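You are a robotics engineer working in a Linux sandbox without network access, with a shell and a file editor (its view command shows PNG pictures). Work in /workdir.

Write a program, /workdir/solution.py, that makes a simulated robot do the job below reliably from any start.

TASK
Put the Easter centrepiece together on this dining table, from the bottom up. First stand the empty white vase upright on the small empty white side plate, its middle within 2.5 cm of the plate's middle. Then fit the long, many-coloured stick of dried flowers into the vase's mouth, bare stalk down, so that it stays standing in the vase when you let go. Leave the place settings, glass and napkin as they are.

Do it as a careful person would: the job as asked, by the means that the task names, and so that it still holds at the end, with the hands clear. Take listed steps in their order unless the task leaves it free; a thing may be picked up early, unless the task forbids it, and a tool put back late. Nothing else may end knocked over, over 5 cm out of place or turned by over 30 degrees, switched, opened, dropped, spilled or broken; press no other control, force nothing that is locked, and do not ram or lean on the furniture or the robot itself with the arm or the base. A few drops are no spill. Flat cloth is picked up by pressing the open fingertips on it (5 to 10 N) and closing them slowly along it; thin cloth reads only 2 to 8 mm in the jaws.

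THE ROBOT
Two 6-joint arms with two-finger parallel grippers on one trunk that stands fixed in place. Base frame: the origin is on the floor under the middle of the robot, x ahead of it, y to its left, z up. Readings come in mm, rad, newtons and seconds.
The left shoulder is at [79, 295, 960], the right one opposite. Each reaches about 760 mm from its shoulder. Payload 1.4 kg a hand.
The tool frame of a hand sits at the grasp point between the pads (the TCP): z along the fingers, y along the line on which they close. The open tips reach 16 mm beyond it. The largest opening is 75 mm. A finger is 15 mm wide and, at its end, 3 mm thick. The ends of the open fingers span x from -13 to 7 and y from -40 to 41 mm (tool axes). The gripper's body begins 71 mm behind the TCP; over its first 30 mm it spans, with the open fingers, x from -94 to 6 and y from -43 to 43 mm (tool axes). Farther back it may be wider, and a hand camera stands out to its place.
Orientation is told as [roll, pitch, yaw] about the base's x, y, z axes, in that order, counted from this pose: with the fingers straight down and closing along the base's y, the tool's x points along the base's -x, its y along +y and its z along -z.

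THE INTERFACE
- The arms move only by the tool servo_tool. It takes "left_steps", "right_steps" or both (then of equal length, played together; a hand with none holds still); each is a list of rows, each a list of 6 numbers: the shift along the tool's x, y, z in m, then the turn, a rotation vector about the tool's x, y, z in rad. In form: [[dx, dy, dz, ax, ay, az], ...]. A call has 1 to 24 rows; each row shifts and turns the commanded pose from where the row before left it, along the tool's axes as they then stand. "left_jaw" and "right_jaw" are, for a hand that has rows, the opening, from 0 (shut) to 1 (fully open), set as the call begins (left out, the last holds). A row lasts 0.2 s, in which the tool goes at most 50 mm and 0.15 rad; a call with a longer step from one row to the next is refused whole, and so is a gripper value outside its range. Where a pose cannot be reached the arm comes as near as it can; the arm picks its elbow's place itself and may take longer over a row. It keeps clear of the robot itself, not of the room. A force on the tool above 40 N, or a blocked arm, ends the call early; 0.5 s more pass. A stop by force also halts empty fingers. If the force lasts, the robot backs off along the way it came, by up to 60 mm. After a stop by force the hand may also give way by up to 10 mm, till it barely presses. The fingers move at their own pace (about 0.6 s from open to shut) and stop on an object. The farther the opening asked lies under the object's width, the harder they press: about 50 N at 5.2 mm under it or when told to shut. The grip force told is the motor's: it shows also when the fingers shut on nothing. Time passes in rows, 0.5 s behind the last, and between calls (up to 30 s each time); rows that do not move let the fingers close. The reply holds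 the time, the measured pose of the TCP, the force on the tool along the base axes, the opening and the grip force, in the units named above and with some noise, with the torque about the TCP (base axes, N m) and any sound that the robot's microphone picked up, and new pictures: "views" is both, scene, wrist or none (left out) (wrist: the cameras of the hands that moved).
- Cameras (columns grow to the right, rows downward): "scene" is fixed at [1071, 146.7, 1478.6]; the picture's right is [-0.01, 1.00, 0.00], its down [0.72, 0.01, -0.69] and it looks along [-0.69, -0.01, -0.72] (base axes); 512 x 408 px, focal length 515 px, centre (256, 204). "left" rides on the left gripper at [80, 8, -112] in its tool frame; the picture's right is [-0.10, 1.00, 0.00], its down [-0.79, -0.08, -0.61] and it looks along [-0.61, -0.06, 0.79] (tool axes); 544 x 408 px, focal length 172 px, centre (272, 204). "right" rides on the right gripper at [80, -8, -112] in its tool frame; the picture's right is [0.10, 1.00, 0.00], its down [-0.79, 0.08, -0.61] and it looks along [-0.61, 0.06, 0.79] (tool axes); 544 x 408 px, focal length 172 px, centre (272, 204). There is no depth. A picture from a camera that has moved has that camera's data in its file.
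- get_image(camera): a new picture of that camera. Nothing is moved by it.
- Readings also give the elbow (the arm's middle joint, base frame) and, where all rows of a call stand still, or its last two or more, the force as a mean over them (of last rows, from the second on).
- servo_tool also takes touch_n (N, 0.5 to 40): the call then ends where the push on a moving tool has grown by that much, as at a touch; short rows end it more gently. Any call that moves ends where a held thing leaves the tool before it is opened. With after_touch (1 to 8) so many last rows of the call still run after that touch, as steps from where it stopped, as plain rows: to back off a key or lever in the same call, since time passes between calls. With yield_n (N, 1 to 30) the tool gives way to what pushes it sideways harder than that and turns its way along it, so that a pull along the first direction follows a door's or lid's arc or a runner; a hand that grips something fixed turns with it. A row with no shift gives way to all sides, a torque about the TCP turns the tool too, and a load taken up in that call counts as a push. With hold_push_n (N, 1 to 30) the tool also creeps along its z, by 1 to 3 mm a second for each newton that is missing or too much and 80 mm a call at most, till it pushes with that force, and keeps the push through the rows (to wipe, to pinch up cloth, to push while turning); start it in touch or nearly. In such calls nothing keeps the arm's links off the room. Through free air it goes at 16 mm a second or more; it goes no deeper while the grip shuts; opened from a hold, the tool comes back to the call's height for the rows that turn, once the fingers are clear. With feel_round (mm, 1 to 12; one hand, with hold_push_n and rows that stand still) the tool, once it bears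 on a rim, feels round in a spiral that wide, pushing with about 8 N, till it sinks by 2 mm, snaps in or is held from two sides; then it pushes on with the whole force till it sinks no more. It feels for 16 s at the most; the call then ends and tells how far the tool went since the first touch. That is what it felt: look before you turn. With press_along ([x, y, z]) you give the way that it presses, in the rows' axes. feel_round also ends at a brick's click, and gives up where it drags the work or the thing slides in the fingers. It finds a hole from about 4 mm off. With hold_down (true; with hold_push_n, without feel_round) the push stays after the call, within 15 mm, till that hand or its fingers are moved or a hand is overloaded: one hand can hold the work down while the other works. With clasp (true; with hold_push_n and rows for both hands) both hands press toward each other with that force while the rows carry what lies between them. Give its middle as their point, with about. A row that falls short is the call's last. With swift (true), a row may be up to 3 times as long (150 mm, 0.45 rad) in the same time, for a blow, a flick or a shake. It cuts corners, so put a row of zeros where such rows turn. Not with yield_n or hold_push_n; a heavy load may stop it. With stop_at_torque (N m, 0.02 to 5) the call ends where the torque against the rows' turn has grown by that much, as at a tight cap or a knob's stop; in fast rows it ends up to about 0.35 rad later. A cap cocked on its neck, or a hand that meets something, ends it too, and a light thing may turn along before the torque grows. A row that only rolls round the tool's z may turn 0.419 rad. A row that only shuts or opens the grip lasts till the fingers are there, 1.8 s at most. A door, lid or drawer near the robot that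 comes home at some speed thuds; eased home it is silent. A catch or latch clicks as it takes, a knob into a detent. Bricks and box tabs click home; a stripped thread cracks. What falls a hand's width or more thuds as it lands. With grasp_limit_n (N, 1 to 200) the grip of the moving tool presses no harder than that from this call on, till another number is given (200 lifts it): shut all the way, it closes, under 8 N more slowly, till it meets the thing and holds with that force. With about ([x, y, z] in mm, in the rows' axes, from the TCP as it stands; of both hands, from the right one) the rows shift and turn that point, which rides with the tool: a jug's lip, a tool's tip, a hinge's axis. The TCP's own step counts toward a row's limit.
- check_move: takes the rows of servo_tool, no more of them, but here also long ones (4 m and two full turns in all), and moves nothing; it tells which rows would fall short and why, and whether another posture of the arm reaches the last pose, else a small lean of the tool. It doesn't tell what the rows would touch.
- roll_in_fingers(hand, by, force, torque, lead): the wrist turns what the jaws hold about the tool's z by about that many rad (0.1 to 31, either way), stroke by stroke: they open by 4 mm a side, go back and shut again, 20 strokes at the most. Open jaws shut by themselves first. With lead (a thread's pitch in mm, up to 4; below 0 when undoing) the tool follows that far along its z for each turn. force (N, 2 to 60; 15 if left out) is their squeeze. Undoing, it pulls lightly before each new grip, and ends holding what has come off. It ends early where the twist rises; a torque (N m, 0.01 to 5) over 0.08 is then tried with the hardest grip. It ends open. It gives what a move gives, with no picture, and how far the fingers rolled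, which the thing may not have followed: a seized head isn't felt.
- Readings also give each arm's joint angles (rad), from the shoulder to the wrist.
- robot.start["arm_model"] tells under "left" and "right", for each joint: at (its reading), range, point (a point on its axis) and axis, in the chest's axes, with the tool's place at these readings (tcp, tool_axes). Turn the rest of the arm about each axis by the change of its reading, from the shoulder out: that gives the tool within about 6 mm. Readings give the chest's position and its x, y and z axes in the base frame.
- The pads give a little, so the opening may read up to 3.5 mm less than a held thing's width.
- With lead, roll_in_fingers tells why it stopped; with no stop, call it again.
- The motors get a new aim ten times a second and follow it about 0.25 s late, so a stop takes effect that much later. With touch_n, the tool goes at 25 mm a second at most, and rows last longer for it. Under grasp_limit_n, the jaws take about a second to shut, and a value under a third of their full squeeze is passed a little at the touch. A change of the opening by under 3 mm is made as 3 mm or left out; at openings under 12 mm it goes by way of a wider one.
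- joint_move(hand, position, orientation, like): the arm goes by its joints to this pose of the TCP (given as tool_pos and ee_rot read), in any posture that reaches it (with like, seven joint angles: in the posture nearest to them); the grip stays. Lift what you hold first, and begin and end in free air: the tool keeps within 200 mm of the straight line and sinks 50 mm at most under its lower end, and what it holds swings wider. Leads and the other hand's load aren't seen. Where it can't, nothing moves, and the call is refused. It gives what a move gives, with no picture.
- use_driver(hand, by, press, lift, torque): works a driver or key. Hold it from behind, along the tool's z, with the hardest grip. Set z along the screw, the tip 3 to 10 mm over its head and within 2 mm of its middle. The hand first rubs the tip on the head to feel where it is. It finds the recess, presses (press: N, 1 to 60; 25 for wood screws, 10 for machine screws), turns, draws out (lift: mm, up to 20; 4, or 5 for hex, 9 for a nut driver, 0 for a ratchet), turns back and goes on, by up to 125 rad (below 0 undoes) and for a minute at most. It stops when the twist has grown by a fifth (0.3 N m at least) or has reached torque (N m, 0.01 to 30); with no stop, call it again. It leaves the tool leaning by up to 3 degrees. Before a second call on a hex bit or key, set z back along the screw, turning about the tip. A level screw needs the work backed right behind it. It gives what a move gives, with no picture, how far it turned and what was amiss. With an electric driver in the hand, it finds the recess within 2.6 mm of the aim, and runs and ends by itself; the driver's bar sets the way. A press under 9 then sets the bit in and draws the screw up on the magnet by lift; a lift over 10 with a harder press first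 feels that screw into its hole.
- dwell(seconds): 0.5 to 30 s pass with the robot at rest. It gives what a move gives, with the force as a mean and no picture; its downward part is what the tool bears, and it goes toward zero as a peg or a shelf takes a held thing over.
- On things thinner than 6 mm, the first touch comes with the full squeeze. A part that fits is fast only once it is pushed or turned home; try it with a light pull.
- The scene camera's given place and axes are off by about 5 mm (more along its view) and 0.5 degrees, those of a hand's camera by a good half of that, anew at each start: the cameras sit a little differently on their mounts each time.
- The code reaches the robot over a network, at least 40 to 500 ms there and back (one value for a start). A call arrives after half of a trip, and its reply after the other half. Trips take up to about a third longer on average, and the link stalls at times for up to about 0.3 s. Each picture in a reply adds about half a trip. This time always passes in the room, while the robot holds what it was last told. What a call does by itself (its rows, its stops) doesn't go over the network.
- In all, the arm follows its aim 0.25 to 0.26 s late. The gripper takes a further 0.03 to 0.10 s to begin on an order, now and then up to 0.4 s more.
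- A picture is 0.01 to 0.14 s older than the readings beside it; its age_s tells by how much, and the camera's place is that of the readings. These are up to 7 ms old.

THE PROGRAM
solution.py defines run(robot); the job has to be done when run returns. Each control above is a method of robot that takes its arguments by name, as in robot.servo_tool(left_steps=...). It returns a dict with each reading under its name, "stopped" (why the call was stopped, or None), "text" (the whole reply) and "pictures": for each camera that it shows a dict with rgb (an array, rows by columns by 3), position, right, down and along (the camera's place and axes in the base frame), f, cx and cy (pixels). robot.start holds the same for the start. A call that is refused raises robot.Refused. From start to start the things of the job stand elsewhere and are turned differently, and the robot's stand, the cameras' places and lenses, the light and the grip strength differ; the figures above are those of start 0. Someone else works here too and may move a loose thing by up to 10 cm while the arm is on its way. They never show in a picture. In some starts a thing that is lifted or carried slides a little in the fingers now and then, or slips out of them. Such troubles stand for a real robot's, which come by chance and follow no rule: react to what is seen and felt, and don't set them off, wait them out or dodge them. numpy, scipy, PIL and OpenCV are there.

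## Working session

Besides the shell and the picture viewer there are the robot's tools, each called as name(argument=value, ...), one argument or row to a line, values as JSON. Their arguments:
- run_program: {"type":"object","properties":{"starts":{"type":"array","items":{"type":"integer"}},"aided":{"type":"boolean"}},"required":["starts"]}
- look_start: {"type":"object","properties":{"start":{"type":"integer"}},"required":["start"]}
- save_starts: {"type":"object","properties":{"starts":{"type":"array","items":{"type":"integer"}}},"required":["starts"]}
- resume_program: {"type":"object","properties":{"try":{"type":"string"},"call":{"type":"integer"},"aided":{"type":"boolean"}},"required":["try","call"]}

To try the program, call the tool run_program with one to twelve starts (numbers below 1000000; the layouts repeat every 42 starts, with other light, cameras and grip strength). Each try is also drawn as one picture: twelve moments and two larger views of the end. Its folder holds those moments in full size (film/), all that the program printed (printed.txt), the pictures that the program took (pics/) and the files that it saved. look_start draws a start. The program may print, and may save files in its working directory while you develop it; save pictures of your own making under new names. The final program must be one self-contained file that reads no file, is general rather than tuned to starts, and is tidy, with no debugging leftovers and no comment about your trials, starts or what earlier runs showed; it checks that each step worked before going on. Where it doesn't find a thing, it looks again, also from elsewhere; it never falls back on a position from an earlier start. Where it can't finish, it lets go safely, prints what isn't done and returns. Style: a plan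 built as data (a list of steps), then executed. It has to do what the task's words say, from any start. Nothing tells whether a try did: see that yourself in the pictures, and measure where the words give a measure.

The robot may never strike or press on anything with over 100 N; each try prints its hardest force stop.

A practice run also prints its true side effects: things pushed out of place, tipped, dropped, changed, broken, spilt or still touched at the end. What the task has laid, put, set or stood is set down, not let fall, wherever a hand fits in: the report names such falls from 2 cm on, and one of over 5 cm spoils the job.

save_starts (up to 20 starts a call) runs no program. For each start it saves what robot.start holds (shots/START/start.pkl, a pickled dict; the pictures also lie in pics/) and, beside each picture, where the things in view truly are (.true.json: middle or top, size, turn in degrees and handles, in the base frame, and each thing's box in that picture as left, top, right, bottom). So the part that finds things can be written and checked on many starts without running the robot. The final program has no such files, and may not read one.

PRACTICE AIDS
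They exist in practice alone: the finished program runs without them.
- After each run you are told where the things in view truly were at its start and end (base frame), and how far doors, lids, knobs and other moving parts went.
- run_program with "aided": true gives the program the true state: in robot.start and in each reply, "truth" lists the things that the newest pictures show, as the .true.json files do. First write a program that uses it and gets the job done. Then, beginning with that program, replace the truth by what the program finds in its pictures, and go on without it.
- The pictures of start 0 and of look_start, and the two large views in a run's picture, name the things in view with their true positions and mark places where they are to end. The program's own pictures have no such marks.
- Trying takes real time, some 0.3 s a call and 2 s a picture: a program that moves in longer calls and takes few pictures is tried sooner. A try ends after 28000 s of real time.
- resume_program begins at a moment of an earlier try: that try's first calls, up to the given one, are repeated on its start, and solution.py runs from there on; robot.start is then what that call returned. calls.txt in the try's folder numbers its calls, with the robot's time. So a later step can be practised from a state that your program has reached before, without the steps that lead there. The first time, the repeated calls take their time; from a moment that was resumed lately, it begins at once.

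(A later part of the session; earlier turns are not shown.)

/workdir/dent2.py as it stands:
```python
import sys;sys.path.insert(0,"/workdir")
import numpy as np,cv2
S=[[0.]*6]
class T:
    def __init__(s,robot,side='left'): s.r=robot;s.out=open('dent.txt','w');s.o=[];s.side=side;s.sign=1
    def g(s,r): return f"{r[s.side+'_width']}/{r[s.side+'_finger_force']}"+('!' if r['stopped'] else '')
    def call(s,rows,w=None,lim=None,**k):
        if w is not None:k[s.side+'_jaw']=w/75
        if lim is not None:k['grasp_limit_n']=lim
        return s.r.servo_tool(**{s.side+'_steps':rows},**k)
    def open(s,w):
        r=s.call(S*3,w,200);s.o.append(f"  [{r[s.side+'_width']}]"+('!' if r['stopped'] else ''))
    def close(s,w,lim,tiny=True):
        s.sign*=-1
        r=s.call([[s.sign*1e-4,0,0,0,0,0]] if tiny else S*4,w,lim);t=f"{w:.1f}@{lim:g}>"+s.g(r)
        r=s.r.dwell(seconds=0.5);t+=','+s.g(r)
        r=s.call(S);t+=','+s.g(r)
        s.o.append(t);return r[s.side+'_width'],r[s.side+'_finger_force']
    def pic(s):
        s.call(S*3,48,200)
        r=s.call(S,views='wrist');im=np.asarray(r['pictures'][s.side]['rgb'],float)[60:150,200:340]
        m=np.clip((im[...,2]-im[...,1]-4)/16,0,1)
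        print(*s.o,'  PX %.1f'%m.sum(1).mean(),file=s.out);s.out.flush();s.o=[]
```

```bash
cd /workdir && cat runs/099*/dent.txt; cat dent3.py; cat ph.py
```

```text
still (0.0, 55.2, 0.1) (2.2, 28.4, 5.8) (3.0, 27.6, 2.7) (3.8, 27.6, 3.6) (4.6, 27.6, 3.6) (5.3, 27.6, 3.6) (6.1, 27.6, 2.8)
1mm (0.0, 54.8, 0.2) (1.8, 31.2, 3.3) (2.6, 27.6, 3.4) (3.4, 27.6, 3.3) (4.2, 27.6, 3.5) (5.0, 27.6, 3.2) (5.8, 27.6, 3.3)
-1mm (0.0, 54.4, 0.1) (2.0, 30.0, 2.2) (3.1, 29.6, 1.4) (4.2, 29.6, 1.4) (5.3, 29.6, 1.1) (6.3, 29.6, 1.5) (7.4, 29.6, 1.3)
2x (0.0, 54.4, 0.0) (1.3, 36.8, 0.0) (2.1, 30.8, 0.9) (2.9, 30.8, 0.4) (3.8, 30.8, 0.5) (4.6, 30.8, 0.5) (5.4, 30.8, 0.4)
right (0.0, 54.8, 0.0) (1.4, 36.8, 0.1) (2.2, 30.4, 13.2) (3.1, 27.6, 3.0) (3.9, 27.6, 3.7) (4.7, 27.6, 3.5) (5.5, 27.6, 3.5)
rot (0.0, 54.4, 0.0) (1.6, 32.4, 0.2) (2.4, 29.6, 1.3) (3.2, 29.6, 1.3) (4.0, 29.6, 1.2) (4.8, 29.6, 1.0) (5.6, 29.6, 0.6)
rot (0.0, 54.8, 0.0) (1.3, 36.8, 0.1) (2.0, 30.8, 1.2) (2.8, 30.8, 0.4) (3.6, 30.8, 0.7) (4.4, 30.8, 0.3) (5.2, 30.8, 0.5)
0 (0.0, 54.8, 0.0) (1.5, 36.8, 0.1) ['stopped', 'text', 'taken', 'pictures'] None None None None None None None None None None None
1 (0.0, 55.2, 0.0) (0.8, 45.6, 0.2) ['stopped', 'text', 'every row is in reach', 'pictures'] None None None None None None None None None None None
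import sys,pickle;sys.path.insert(0,"/workdir")
from dent2 import *
def series(robot,limits,n=150,seed=1,lo=35,hi=48,rows=1):
    t=T(robot);rng=np.random.default_rng(seed);log=[]
    for k in range(n):
        L=limits[k%len(limits)];o=rng.uniform(lo,hi);r=t.call(S*3,o,200);c0=r['clock'];tr=[]
        t.sign*=-1
        r=t.call([[t.sign*1e-4,0,0,0,0,0]]+S*(rows-1),0,L);tr.append((r['clock']-c0,r['left_width'],r['left_finger_force']))
        for j in range(3):
            r=t.call(S);tr.append((r['clock']-c0,r['left_width'],r['left_finger_force']))
        log.append((L,o,tr));pickle.dump(log,open('series.pkl','wb'))
        if tr[-1][1]<19: break
    t.call(S*3,48,200)
def series2(robot,limits,n=150,seed=1,lo=42,hi=48):
    t=T(robot);rng=np.random.default_rng(seed);log=[]
    for k in range(n):
        L=limits[k%len(limits)];o=rng.uniform(lo,hi);r=t.call(S*2,o,200);c0=r['clock'];tr=[]
        t.sign*=-1
        r=t.call([[t.sign*1e-4,0,0,0,0,0]],0,L);tr.append((r['clock']-c0,r['left_width'],r['left_finger_force']));st=[r['stopped']]
        r=t.call(S*3,r['left_width']+0.7);tr.append((r['clock']-c0,r['left_width'],r['left_finger_force']));st+=[r['stopped']]
        r=t.call(S*12);tr.append((r['clock']-c0,r['left_width'],r['left_finger_force']));st+=[r['stopped']]
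        log.append((L,o,tr));pickle.dump(log,open('series.pkl','wb'))
        if any(st): print(k,st,file=t.out);t.out.flush()
        if tr[-1][1]<19: break
    t.call(S*3,48,200)
def stairs(robot,limits,n=100,seed=1,ask=1.7,stop=0.5):
    t=T(robot);rng=np.random.default_rng(seed);log=[];c=30.5
    for k in range(n):
        L=limits[k%len(limits)];o=c+rng.uniform(3.5,6.5);r=t.call(S*2,o,L);tr=[(0,r['left_width'],r['left_finger_force'],0)]
        for j in range(5):
            a=r['left_width']-ask
            r=t.call(S*3,a);tr.append((a,r['left_width'],r['left_finger_force'],bool(r['stopped'])))
            if r['left_finger_force']>0.25:
                r=t.call(S*6);tr.append((0,r['left_width'],r['left_finger_force'],bool(r['stopped'])))
                if (tr[-1][2]+tr[-2][2])/2>stop: break
        c=0.5*c+0.5*(tr[-1][1]+tr[-1][2]/1.26)
        log.append((L,o,tr));pickle.dump(log,open('series.pkl','wb'))
        if c<21: break
    t.call(S*3,48,200)
def saw(robot,L,c,ask=2.1):
    t=T(robot);o=[]
    for d in np.repeat(np.arange(0.5,3.01,0.5),10):
        r=t.call(S*2,c-d+8,L);r=t.call(S*2,c-d+3);a=t.g(r)
        r=t.call(S*3,r['left_width']-ask);a+='>'+t.g(r);w=r['left_width']
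        r=t.call(S*4);o.append(a+(','+t.g(r) if abs(r['left_width']-w)>0.25 else f",{r['left_finger_force']}"))
        if len(o)==10: print(d,*o,file=t.out);t.out.flush();o=[]
    t.call(S*3,48,200)
def saw2(robot,L,start,asks):
    t=T(robot);o=[]
    for ask in np.repeat(asks,12):
        r=t.call(S*2,start+5,L);r=t.call(S*2,start);a=t.g(r);w0=r['left_width']
        r=t.call(S*3,w0-ask);a+=f">{r['left_width']-w0:.1f}/{r['left_finger_force']}"+'!'*bool(r['stopped']);w=r['left_width']
        r=t.call(S*4);o.append(a+(','+t.g(r) if abs(r['left_width']-w)>0.25 else f",{r['left_finger_force']}"))
        if len(o)==12: print(ask,*o,file=t.out);t.out.flush();o=[]
    t.call(S*3,48,200)
def soft(robot,n,force,seed=0,first=33):
    t=T(robot);rng=np.random.default_rng(seed);log=[];y0=a0=0
    for k in range(n):
        y,a=rng.uniform(-4,4),rng.uniform(-.05,.05)
        t.call(S,48,200);r=t.call([[0,0,0,0,0,-a0],[0,(y-y0)/1000,0,0,0,0],[0,0,0,0,0,a]]);y0,a0=y,a;tr=[]
        def order(d):
            nonlocal r
            c=r['clock'];w=r['left_width'];r=t.call(S,None if d is None else w+d)
            tr.append((d,r['left_width'],r['left_finger_force'],bool(r['stopped']),r['clock']-c));return r['left_finger_force']
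        f=order(round(first-r['left_width'])+0.4)
        for j in range(14):
            if f>force-0.7:
                f=np.mean([f,order(0.7),order(None)])
                if f>force: break
            order(3.4);f=order(-3.6)
        log.append((f,tr));pickle.dump(log,open('series.pkl','wb'))
        if r['left_width']<21: break
    t.call(S*3,48,200)
import pickle,numpy as np,cv2
runs=('063_start119','065_start119','064_start101','066_start101','091_start209','092_start211')
img=np.full((150*len(runs),900,3),255,np.uint8)
for j,r in enumerate(runs):
    L=pickle.load(open(f'runs/{r}/series.pkl','rb'))
    c=np.array([e[-1][-1][1]+e[-1][-1][2]/1.26 for e in L]);w=np.array([e[-1][-1][1] for e in L])
    ds=[]
    for i,e in enumerate(L):
        last=max([0]+ds);pre=c[max(last,i-6):i];c0=np.median(pre) if len(pre) else c[i]
        dent=i>0 and np.median(c[i:i+4])<c0-1.3 and c[i]<c0-1.2
        if dent: ds.append(i);print(r,i,e[0],f'gap {e[1]-c0:.1f} c {c0:.1f}->{np.median(c[i:i+4]):.1f}',[(round(t[0],1),)+tuple(t[1:]) for t in e[-1][:3]],'prev',L[i-1][0],[tuple(t[1:]) for t in L[i-1][-1]][:3])
        x=int((e[1]-c0)*35);y=150*j+140-int(np.clip(c0-w[i],0,8)*16)
        cv2.circle(img,(x,y),6 if dent else 3,(0,0,255) if dent else (200,0,0) if e[0]<1.5 else (0,150,0),-1)
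    cv2.putText(img,r,(2,150*j+15),0,0.45,(0,0,0));cv2.line(img,(0,150*j+140),(900,150*j+140),(0,0,0))
for g in range(0,26,5): cv2.line(img,(g*35,0),(g*35,900),(200,200,200))
cv2.imwrite('ph.png',img)
```

```bash
cd /workdir && ls -d runs/*/series.pkl runs/*/dent.txt | tr '\n' ' '; echo; cat ser4.py; cat ser3.py; sed -n 1,30p dent2.py
```

```text
runs/033_start101/dent.txt runs/034_start101/dent.txt runs/040_start101/dent.txt runs/041_start101/dent.txt runs/055_start119/dent.txt runs/056_start101/dent.txt runs/057_start119/dent.txt runs/058_start101/dent.txt runs/059_start119/dent.txt runs/060_start101/dent.txt runs/061_start119/dent.txt runs/062_start101/dent.txt runs/063_start119/dent.txt runs/063_start119/series.pkl runs/064_start101/dent.txt runs/064_start101/series.pkl runs/065_start119/dent.txt runs/065_start119/series.pkl runs/066_start101/dent.txt runs/066_start101/series.pkl runs/067_start101/dent.txt runs/067_start101/series.pkl runs/068_start101/dent.txt runs/068_start101/series.pkl runs/069_start119/dent.txt runs/070_start101/dent.txt runs/071_start119/dent.txt runs/072_start101/dent.txt runs/073_start119/dent.txt runs/073_start119/series.pkl runs/074_start101/dent.txt runs/074_start101/series.pkl runs/078_start200/dent.txt runs/079_start204/dent.txt runs/080_start200/dent.txt runs/081_start204/dent.txt runs/082_start200/dent.txt runs/083_start204/dent.txt runs/084_start200/dent.txt runs/085_start204/dent.txt runs/087_start209/dent.txt runs/088_start209/dent.txt runs/089_start209/dent.txt runs/090_start213/dent.txt runs/091_start209/series.pkl runs/092_start211/series.pkl runs/093_start209/dent.txt runs/094_start209/dent.txt runs/099_start127/dent.txt 
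import sys,pickle,glob,numpy as np
for run in sys.argv[1:]:
    log=pickle.load(open(glob.glob(f'runs/{run}*/series.pkl')[0],'rb'))
    c=np.array([tr[-1][1]+tr[-1][2]/1.26 for L,o,tr in log]);F=np.array([tr[-1][2] for L,o,tr in log]);Ls=[l[0] for l in log]
    print(run,len(log),'t',np.round([x[0] for x in log[0][2]],1),'c:',*['%.1f'%np.median(c[k:k+8]) for k in range(0,len(c),8)])
    for L in sorted(set(Ls),key=str):
        m=np.array([x==L for x in Ls]);print('  L',L,'n',m.sum(),'F hist',np.histogram(F[m],[0,.7,2,4,30])[0],'moved:',*[f"{k}:"+'>'.join(f'{w}/{f}' for _,w,f in l[2]) for k,l in enumerate(log) if l[0]==L and np.ptp([x[1] for x in l[2]])>0.8 and l[2][0][2]<3 and l[2][0][1]<c[max(k-1,0)]+0.5][:8])
    print('  last',*[f"L{l[0]}:"+'>'.join(f'{w}/{f}' for _,w,f in l[2]) for l in log[-3:]])
import sys,pickle,glob,numpy as np
for run in sys.argv[1].split(','):
    log=pickle.load(open(glob.glob(f'runs/{run}*/series.pkl')[0],'rb'))
    print(run,len(log),*[f'{tr[-1][1]}/{f:.1f}' for f,tr in log])
    odd=[]
    for k,(f,tr) in enumerate(log):
        for a,b in zip(tr,tr[1:]):
            exp={3.4:3,-3.6:-3.8}.get(b[0],0)
            if abs(b[1]-a[1]-exp)>0.5: odd.append(f'[{k}: {a[1]}/{a[2]} {b[0]} {b[1]}/{b[2]}{"!"*b[3]} {b[4]:.1f}s]')
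    print(' odd',len(odd),*odd[:30])
    for k in map(int,sys.argv[2:]): print(k,*[f'{w}/{f}'+'!'*s+f'({t:.1f})' for d,w,f,s,t in log[k][1]])
import sys;sys.path.insert(0,"/workdir")
import numpy as np,cv2
S=[[0.]*6]
class T:
    def __init__(s,robot,side='left'): s.r=robot;s.out=open('dent.txt','w');s.o=[];s.side=side;s.sign=1
    def g(s,r): return f"{r[s.side+'_width']}/{r[s.side+'_finger_force']}"+('!' if r['stopped'] else '')
    def call(s,rows,w=None,lim=None,**k):
        if w is not None:k[s.side+'_jaw']=w/75
        if lim is not None:k['grasp_limit_n']=lim
        return s.r.servo_tool(**{s.side+'_steps':rows},**k)
    def open(s,w):
        r=s.call(S*3,w,200);s.o.append(f"  [{r[s.side+'_width']}]"+('!' if r['stopped'] else ''))
    def close(s,w,lim,tiny=True):
        s.sign*=-1
        r=s.call([[s.sign*1e-4,0,0,0,0,0]] if tiny else S*4,w,lim);t=f"{w:.1f}@{lim:g}>"+s.g(r)
        r=s.r.dwell(seconds=0.5);t+=','+s.g(r)
        r=s.call(S);t+=','+s.g(r)
        s.o.append(t);return r[s.side+'_width'],r[s.side+'_finger_force']
    def pic(s):
        s.call(S*3,48,200)
        r=s.call(S,views='wrist');im=np.asarray(r['pictures'][s.side]['rgb'],float)[60:150,200:340]
        m=np.clip((im[...,2]-im[...,1]-4)/16,0,1)
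        print(*s.o,'  PX %.1f'%m.sum(1).mean(),file=s.out);s.out.flush();s.o=[]
```

```bash
cd /workdir && python3 ser3.py 073,074 | cut -c1-1500; for r in 069 070 071 072; do echo == $r; cut -c1-420 runs/$r*/dent.txt | head -8; done; python3 ph.py | cut -c1-260
```

```text
073 43 32.9/0.1 32.9/0.1 32.9/0.1 32.9/0.0 32.9/0.1 32.9/0.0 32.9/0.1 32.9/0.0 32.9/0.1 32.9/0.1 32.9/0.1 32.9/0.0 32.9/0.0 32.9/0.1 32.9/0.1 32.9/0.1 32.9/0.0 32.9/0.1 32.9/0.0 32.9/0.1 32.9/0.1 32.9/0.1 32.9/0.0 32.9/0.0 32.9/0.1 32.9/0.1 32.9/0.1 32.9/0.0 32.9/0.0 32.9/0.1 32.9/0.0 32.9/0.0 32.9/0.0 32.9/0.1 32.9/0.0 32.9/0.0 32.9/0.0 32.9/0.1 32.9/0.1 26.6/2.0 26.4/1.7 21.9/2.1 20.6/0.0
 odd 524 [0: 32.9/0.1 3.4 36.8/0.1 1.6s] [0: 32.9/0.1 3.4 36.8/0.0 1.6s] [0: 32.9/0.2 3.4 36.8/0.1 1.6s] [0: 32.9/0.0 3.4 36.8/0.0 1.5s] [0: 32.9/0.1 3.4 36.8/0.0 1.0s] [0: 32.9/0.0 3.4 36.8/0.1 1.5s] [0: 32.9/0.0 3.4 36.8/0.0 1.5s] [0: 32.9/0.1 3.4 36.8/0.0 1.5s] [0: 32.9/0.0 3.4 36.8/0.1 1.0s] [0: 32.9/0.0 3.4 36.8/0.1 1.5s] [0: 32.9/0.1 3.4 36.8/0.1 1.6s] [0: 32.9/0.0 3.4 36.8/0.0 1.5s] [0: 32.9/0.2 3.4 36.8/0.0 1.6s] [1: 32.9/0.1 3.4 36.8/0.1 1.6s] [1: 32.9/0.1 3.4 36.8/0.1 1.1s] [1: 32.9/0.0 3.4 36.8/0.1 1.6s] [1: 32.9/0.1 3.4 36.8/0.0 1.1s] [1: 32.9/0.1 3.4 36.8/0.1 1.6s] [1: 32.9/0.0 3.4 36.8/0.1 1.6s] [1: 32.9/0.1 3.4 36.8/0.1 1.5s] [1: 32.9/0.0 3.4 36.8/0.0 1.6s] [1: 32.9/0.1 3.4 36.8/0.2 1.0s] [1: 32.9/0.0 3.4 36.8/0.1 1.6s] [1: 32.9/0.1 3.4 36.8/0.1 1.5s] [1: 32.9/0.0 3.4 36.8/0.0 1.1s] [1: 32.9/0.0 3.4 36.8/0.1 1.5s] [2: 32.9/0.1 3.4 36.8/0.0 1.6s] [2: 32.9/0.1 3.4 36.8/0.0 1.5s] [2: 32.9/0.1 3.4 36.8/0.1 1.6s] [2: 32.9/0.0 3.4 36.8/0.1 1.5s]
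074 50 28.6/2.0 27.2/2.9 27.4/2.7 27.2/2.8 27.4/2.6 32.3/0.2 26.9/2.6 25.7/1.8 29.8/0.0 30.8/0.1 30.8/0.0 30.8/0.1 30.8/0.0 30.8/0.1 30.8/0.1 30.8/0.1 30.8/0.1 30.8/0.1 30.8/0.0 30.8/0.0 30.8/0.1 30.8/0.1 29.8/0.1 29.8/0.1 26.7/0.0 22.4/2.0 29.6/0.0 28.6/0.1 28.6/0.0 21.1/3.3 30.1/0.1 33.2/0.0 33.2/0.0 28.1/0.0 28.1/0.0 23.0/1.7 29.1/0.1 29.1/0.0 29.1/0.1 28.1/0.0 28.1/0.0 22.6/1.7 21.6/3.2 31.6/0.1 22.4/0.9 32.5/0.1 23.3/0.5 27.4/0.0 31.1/0.1 30.1/0.1
 odd 418 [0: 34.2/0.1 -3.6 28.7/2.7 1.0s] [1: 33.0/0.1 -3.6 28.6/1.1! 1.6s] [1: 28.6/1.6 3.4 32.5/0.1 0.9s] [1: 31.6/0.1 -3.6 29.2/0.0 1.5s] [1: 29.2/0.0 3.4 32.8/0.0 1.1s] [2: 32.5/0.0 -3.6 27.4/2.9 0.9s] [3: 31.5/0.2 3.4 35.4/0.1 1.0s] [3: 32.0/0.1 -3.6 27.2/2.2! 1.6s] [4: 32.5/0.1 -3.6 27.4/2.5 1.5s] [5: 35.4/0.0 -3.6 32.3/0.0 1.0s] [5: 35.4/0.0 -3.6 32.3/0.1 1.5s] [5: 35.4/0.0 -3.6 32.3/0.0 1.0s] [5: 35.4/0.0 -3.6 32.3/0.1 0.9s] [5: 35.4/0.0 -3.6 32.3/0.1 0.9s] [5: 35.4/0.0 -3.6 32.3/0.1 0.9s] [5: 35.4/0.1 -3.6 32.3/0.0 0.9s] [5: 35.4/0.0 -3.6 32.3/0.1 0.9s] [5: 35.4/0.0 -3.6 32.3/0.0 1.4s] [5: 35.4/0.1 -3.6 32.3/0.1 1.4s] [5: 35.4/0.1 -3.6 32.3/0.1 1.4s] [5: 35.4/0.0 -3.6 32.3/0.0 1.4s] [5: 35.4/0.2 -3.6 32.3/0.2 1.4s] [6: 35.4/0.0 -3.6 32.3/0.1 1.5s] [6: 35.4/0.1 -3.6 32.3/0.0 0.9s] [6: 35.4/0.0 -3.6 32.3/0.0 0.9s] [6: 35.4/0.0 -3.6 32.3/0.1 0.9s] [6: 35.4/0.1 -3.6 32.3/0.0 0.9s] [6: 35.4/0.1 -3.6 32.3/0.1 0.9s] [6: 35.4/0.0 -3.6 32.5/0.0 1.3s] [6: 29.8/0.7 3.4 33.7/0.1 1.5s]
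== 069
0.5 30.8/0.1>27.9/0.8,1.2 30.9/0.1>28.1/0.3,0.6 31.0/0.0>28.2/0.6,0.4 31.2/0.0>28.3/0.8,0.6 31.3/0.0>28.3/1.0,0.8 31.3/0.1>28.5/0.6,0.8 31.5/0.0>28.6/0.4,0.7 31.6/0.0>28.6/0.7,1.2 30.8/0.0>27.9/0.8,1.3 30.9/0.1>28.1/1.4,1.2
1.0 31.0/0.0>28.2/0.4,0.5 30.1/0.0>27.4/1.5,1.6 30.4/0.1>27.8/0.6,1.1 30.8/0.2>27.8/0.7,1.4 30.9/0.0>28.1/0.7,0.8 31.0/0.0>28.2/0.8,0.5 31.2/0.1>28.3/0.2,0.9 30.3/0.1>27.4/1.5,1.2 30.4/0.0>27.8/1.3,1.6 30.8/0.1>27.9/1.3,0.5
1.5 29.8/0.1>27.1/1.9!,1.6 30.1/0.1>27.4/1.5!,0.9 30.4/0.1>27.6/1.0,1.5 30.6/0.1>27.8/1.2,0.9 29.8/0.0>27.1/1.7!,1.9 30.1/0.1>27.3/1.5,1.3 30.4/0.1>27.6/1.1,1.2 30.6/0.1>27.8/0.8,1.2 29.8/0.0>27.0/1.5,1.3 30.1/0.0>27.3/1.3,0.8
2.0 29.4/0.1>26.7/1.5!,2.3 29.7/0.1>27.0/1.5,1.4 30.0/0.1>27.1/1.6,1.2 29.2/0.4>26.7/0.1,0.8 29.7/0.0>26.8/0.1,0.5 29.8/0.1>26.8/0.0,0.1 29.8/0.1>26.8/0.1,0.0 29.8/0.0>26.8/0.7,0.0 29.8/0.1>26.8/0.3,0.1 29.8/0.1>26.8/0.1,0.1
2.5 28.9/0.0>25.9/0.1,0.4 28.9/0.1>26.1/0.7,0.3 29.1/0.1>26.1/0.7,0.7 29.1/0.1>26.2/0.5,0.0 29.2/0.1>26.2/0.6,0.6 29.2/0.1>26.2/0.3,0.3 29.2/0.0>26.4/0.0,0.7 29.4/0.1>26.4/0.1,0.1 29.4/0.0>26.6/0.1,0.8 29.5/0.0>26.6/0.2,0.4
3.0 28.5/0.1>25.6/0.5,1.0 28.6/0.0>25.6/0.4,0.7 28.6/0.0>25.8/0.4,0.6 28.8/0.0>25.9/0.0,0.1 28.9/0.1>25.9/0.5,0.4 28.9/0.1>25.9/0.6,0.1 28.9/0.1>26.1/1.0,0.5 29.1/0.2>26.2/0.8,0.1 29.2/0.1>26.2/0.3,0.5 29.2/0.0>26.2/0.4,0.5
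== 070
0.5 33.0/0.2>30.1/1.0,0.4 33.2/0.0>30.3/0.7,0.5 32.1/0.1>29.4/1.0,0.7 32.5/0.0>29.6/0.6,1.0 32.5/0.1>29.8/0.6,0.8 32.6/0.1>29.8/0.8,0.7 32.8/0.1>29.9/1.2,0.7 33.0/0.1>30.1/0.5,0.7 33.2/0.1>30.3/0.2,0.2 32.1/0.0>29.4/0.9,0.9
1.0 32.5/0.1>29.6/1.0,1.2 32.5/0.1>29.8/0.8,0.8 31.6/0.0>28.9/0.9,1.1 32.0/0.1>29.1/1.4,1.5 32.1/0.1>29.2/1.1,1.0 32.3/0.0>29.4/1.2,0.9 32.5/0.1>29.6/0.8,0.5 32.6/0.0>29.8/0.8,1.4 31.6/0.2>29.1/1.7,1.1 32.0/0.1>29.1/1.9,1.2
1.5 31.3/0.4>27.7/2.9,1.7 31.6/0.1>28.9/1.4,1.0 32.0/0.0>29.1/1.3,1.2 31.3/0.9>27.5/2.2,2.4 31.6/0.0>28.7/1.3,1.0 31.8/0.0>29.1/1.1,1.6 32.0/0.2>29.2/1.3,0.9 31.3/0.2>27.7/2.0,2.4 31.6/0.1>28.9/0.9,1.2 32.0/0.1>29.1/0.8,1.3
2.0 31.3/0.5>27.5/2.2,2.9 30.8/0.2>27.2/2.9,2.9 31.3/0.2>27.7/2.2,1.7 30.8/0.7>27.4/2.2,2.5 31.3/0.3>27.7/2.5,1.9 30.8/0.6>27.4/2.7,2.4 31.3/0.4>27.9/1.7,1.8 30.8/0.1>27.4/3.0,2.5 31.5/0.8>27.7/2.2,2.4 30.8/0.0>27.4/2.4,2.7
2.5 30.4/0.1>26.9/3.2,3.0 31.1/0.0>28.2/0.6,0.3 30.3/0.0>27.4/1.4,1.2 30.4/0.0>27.5/0.3,0.8 30.4/0.0>27.7/1.3,1.2 30.8/0.1>27.9/0.3,0.8 30.8/0.0>28.1/0.6,0.9 30.9/0.0>28.1/0.8,0.7 31.1/0.1>28.2/0.6,0.6 30.3/0.1>27.4/1.1,1.1
3.0 30.4/0.1>27.5/1.0,1.1 30.6/0.1>27.7/1.4,1.1 29.8/0.0>27.0/1.5,1.2 29.9/0.2>27.2/0.7,0.5 30.3/0.0>27.4/1.6,1.1 30.4/0.0>27.5/1.1,0.6 30.4/0.0>27.7/0.5,0.6 29.8/0.0>26.9/1.6,1.8 29.9/0.0>27.0/1.1,1.6 30.3/0.3>27.4/1.3,1.0
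== 071
3.6 30.8/0.1>-3.8/1.2!,1.0 31.0/0.0>-3.9/1.4!,1.5 31.2/0.1>-3.8/1.2!,1.6 31.5/0.0>-3.9/0.9!,0.9 30.6/0.1>-3.8/1.0!,1.6 30.9/0.1>-3.8/1.0!,1.0 31.2/0.2>-3.8/1.3!,1.5 31.3/0.1>-3.7/1.0!,1.1 30.6/0.1>-3.8/1.7!,1.5 30.9/0.1>-3.8/1.4!,1.3 31.0/0.0>-3.6/0.8!,1.5 31.3/0.0>-3.7/1.3!,1.5
3.6 30.6/0.0>-3.8/1.7!,1.4 30.9/0.1>-3.8/2.2!,0.9 31.0/0.0>-3.7/1.0!,1.1 31.3/0.0>-3.9/0.8!,1.0 30.4/0.0>-3.6/1.5!,1.7 30.8/0.1>-3.7/1.4!,1.3 31.0/0.1>-3.7/1.4!,1.6 31.3/0.1>-3.9/0.4!,1.2 30.4/0.0>-3.6/1.5!,1.9 30.8/0.0>-3.7/2.0!,1.5 31.0/0.0>-3.6/1.4!,1.4 31.3/0.1>-3.7/1.0!,0.9
4.6 30.6/0.0>-4.7/3.0!,2.5 31.0/0.1>-4.6/2.3!,1.9 31.3/0.0>-4.6/1.5!,2.7 30.8/0.1>-4.6/1.9!,3.1 31.0/0.1>-4.4/2.5!,1.7 30.4/0.1>-4.5/3.1,2.4 31.0/0.0>-4.6/2.4!,2.3 31.3/0.1>-4.6/1.0!,1.8 30.8/0.0>-4.7/2.0!,2.1 31.0/0.0>-4.4/2.5!,2.1 30.4/0.1>-4.5/2.6!,2.2 30.9/0.0>-4.7/1.6!,2.3
4.6 31.3/0.1>-4.6/1.8!,2.0 30.8/0.2>-4.7/2.7!,2.6 31.0/0.1>-4.4/2.1!,1.9 30.4/0.1>-4.5/2.3!,2.9 31.0/0.1>-4.8/1.7!,1.4 31.3/0.0>-4.6/1.3!,1.6 30.8/0.1>-4.7/2.6!,2.4 31.0/0.1>-4.4/2.0!,1.8 30.4/0.1>-4.5/2.8!,2.8 31.0/0.0>-4.8/1.8!,2.1 31.3/0.0>-4.6/2.0!,2.2 30.8/0.0>-4.7/2.1!,2.3
5.6 31.0/0.0>-5.4/3.3,3.2 30.6/0.0>-5.3/3.4,3.6 31.3/0.1>-5.5/2.8!,3.2 30.8/0.0>-5.5/3.3!,3.1 31.3/0.0>-5.5/2.2!,2.3 30.8/0.1>-5.5/2.8,3.3 31.3/0.0>-5.4/2.5,2.7 30.9/0.2>-5.4/3.6,2.9 30.4/0.0>-5.3/3.5,3.0 31.0/0.1>-5.4/2.8,3.0 30.8/0.1>-5.9/0.1!,0.8 30.9/0.0>-5.8/1.1,0.3
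== 072
3.6 33.0/0.2>-3.8/1.5!,0.9 33.2/0.0>-3.8/1.1,1.3 32.5/0.0>-5.1/2.5!,2.8 32.3/0.1>-3.7/1.1!,1.4 32.6/0.0>-3.9/0.8!,1.6 32.8/0.0>-3.7/1.1!,1.0 33.0/0.1>-3.8/1.4,1.1 32.1/0.1>-5.1/2.8,3.0 33.2/0.1>-5.0/1.5,2.1 33.2/0.1>-4.0/1.1,0.8 32.3/0.0>-3.7/1.3!,1.4 32.6/0.0>-3.9/1.0!,1.1
3.6 32.8/0.0>-3.7/1.5!,0.9 33.0/0.0>-3.8/1.4,0.8 32.1/0.1>-4.7/3.1,2.8 32.3/0.1>-3.7/1.8!,1.6 32.6/0.1>-3.9/1.3!,1.8 32.8/0.1>-3.7/1.2!,0.7 33.0/0.2>-3.8/1.4,1.2 33.2/0.0>-3.8/0.6,1.2 32.5/0.2>-5.1/2.2!,2.6 32.5/0.1>-3.8/1.0!,1.0 32.6/0.0>-4.5/1.9!,1.7 33.2/0.0>-4.0/0.7,1.1
4.6 32.3/0.0>-6.8/4.9!,28.6/1.8 32.8/0.0>-4.9/0.0,0.1 32.8/0.2>-4.9/0.1,0.1 32.8/0.0>-4.9/0.1,0.1 32.8/0.1>-4.9/0.0,0.0 32.8/0.0>-4.9/0.1,0.0 32.8/0.0>-4.9/0.0,0.0 32.8/0.0>-4.9/0.2,0.0 32.8/0.0>-4.9/0.1,0.1 32.8/0.0>-4.9/0.1,0.0 32.8/0.1>-4.9/0.2,0.0 32.8/0.1>-4.9/0.1,0.1
4.6 32.8/0.0>-4.9/0.0,0.0 32.8/0.0>-4.9/0.0,0.1 32.8/0.0>-4.9/0.0,0.0 32.8/0.1>-4.9/0.1,0.1 32.8/0.1>-4.9/0.0,0.0 32.8/0.2>-4.9/0.1,0.0 32.8/0.1>-4.9/0.1,0.0 32.8/0.0>-4.9/0.1,0.0 32.8/0.1>-4.9/0.1,0.1 32.8/0.0>-4.9/0.0,0.1 32.8/0.0>-4.9/0.0,0.0 32.8/0.0>-4.9/0.0,0.1
5.6 32.8/0.0>-5.9/0.4,0.2 33.0/0.0>-6.1/0.4,0.1 33.0/0.1>-6.1/0.2,0.0 33.0/0.0>-6.1/0.0,0.1 33.0/0.0>-6.1/0.0,0.0 33.0/0.0>-6.1/0.0,0.1 33.0/0.0>-6.1/0.1,0.2 33.0/0.1>-6.1/0.0,0.0 33.0/0.1>-6.1/0.1,0.1 33.0/0.1>-6.1/0.1,0.0 33.0/0.0>-6.1/0.1,0.0 33.0/0.0>-6.1/0.0,0.2
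063_start119 11 2.5 gap 9.0 c 27.9->26.1 [(1.8, 25.3, 4.8), (2.9, 24.8, 2.3), (3.9, 24.8, 2.0)] prev 2.5 [(26.6, 2.8), (26.2, 1.9), (26.2, 1.8)]
063_start119 23 2.5 gap 17.5 c 27.5->25.6 [(2.2, 24.8, 5.8), (3.3, 24.1, 2.8), (4.3, 24.1, 3.5)] prev 2.5 [(26.2, 2.1), (26.2, 2.0), (26.2, 2.2)]
063_start119 25 2.5 gap 20.0 c 27.0->21.8 [(2.2, 26.6, 1.4), (3.8, 20.2, 6.0), (4.9, 20.2, 5.4)] prev 2.5 [(23.1, 15.6), (23.2, 5.6), (23.2, 5.6)]
063_start119 26 2.5 gap 16.2 c 25.0->18.6 [(2.3, 20.4, 2.8), (3.7, 0.0, 23.0), (4.9, 0.0, 22.9)] prev 2.5 [(26.6, 1.4), (20.2, 6.0), (20.2, 5.4)]
065_start119 21 2 gap 17.6 c 27.4->25.6 [(2.5, 24.8, 9.3), (4.5, 25.1, 0.1), (7.7, 25.2, 0.6)] prev 1 [(23.8, 6.4), (23.6, 5.4), (23.6, 5.3)]
065_start119 92 1 gap 19.7 c 24.2->19.3 [(3.7, 0.0, 24.4), (5.2, 0.0, 23.7), (8.6, 0.0, 24.3)] prev 2 [(23.6, 2.0), (24.0, 0.0), (24.0, 0.0)]
064_start101 41 2.5 gap 13.9 c 29.1->25.3 [(2.6, 23.6, 14.2), (4.2, 19.9, 4.2), (5.1, 20.1, 6.7)] prev 2.5 [(27.0, 12.3), (25.3, 4.8), (25.3, 4.6)]
064_start101 83 2.5 gap 21.4 c 23.8->1.2 [(2.3, 18.0, 1.8), (3.3, 0.5, 0.1), (4.2, 0.7, 0.5)] prev 2.5 [(22.3, 1.8), (22.3, 1.5), (22.3, 1.4)]
066_start101 28 1 gap 12.9 c 29.7->26.2 [(2.2, 26.5, 12.9), (4.1, 27.4, 0.0), (7.3, 27.4, 0.1)] prev 2 [(27.0, 19.0), (27.9, 2.2), (27.9, 1.8)]
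066_start101 29 2 gap 15.1 c 27.5->26.1 [(2.1, 24.7, 2.0), (3.5, 24.7, 1.8), (6.6, 24.7, 1.8)] prev 1 [(26.5, 12.9), (27.4, 0.0), (27.4, 0.1)]
066_start101 77 2 gap 17.9 c 25.5->24.0 [(2.2, 22.8, 1.4), (3.5, 22.8, 1.7), (6.7, 22.8, 1.6)] prev 1 [(24.7, 11.5), (25.3, 0.1), (25.3, 0.0)]
066_start101 89 2 gap 17.5 c 24.9->21.5 [(2.7, 21.1, 6.8), (4.5, 19.9, 39.8), (7.7, 22.3, 0.1)] prev 1 [(24.7, 1.2), (24.7, 1.2), (24.7, 1.5)]
091_start209 2 2.0 gap 18.8 c 28.8->27.4 [(2.0, 27.1, 1.5), (3.5, 23.0, 5.7)] prev 1.6 [(28.1, 0.9), (28.1, 1.5)]
091_start209 38 2.0 gap 20.6 c 27.4->25.4 [(2.1, 24.7, 9.6), (3.6, 23.5, 3.1)] prev 1.6 [(24.7, 13.3), (23.0, 4.5)]
091_start209 40 1.6 gap 19.0 c 27.0->24.4 [(2.5, 24.0, 1.9), (4.5, 21.1, 4.2)] prev 1.3 [(27.4, 1.0), (27.4, 0.8)]
091_start209 42 1.3 gap 22.3 c 24.6->21.2 [(2.8, 21.8, 6.7), (4.7, 18.7, 3.1)] prev 2.0 [(22.8, 2.3), (22.8, 2.5)]
092_start211 45 1.3 gap 17.6 c 30.2->28.7 [(2.2, 27.4, 2.5), (4.2, 24.3, 5.3)] prev 2.0 [(29.0, 1.5), (29.0, 1.7)]
092_start211 104 2.0 gap 18.3 c 28.6->27.2 [(2.7, 26.6, 15.1), (4.8, 22.7, 5.2)] prev 1.6 [(28.6, 0.6), (28.6, 0.8)]
092_start211 106 1.6 gap 13.1 c 33.8->27.2 [(2.3, 25.9, 1.4), (3.8, 25.9, 1.6)] prev 1.3 [(39.7, 1.0), (39.7, 1.3)]
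```

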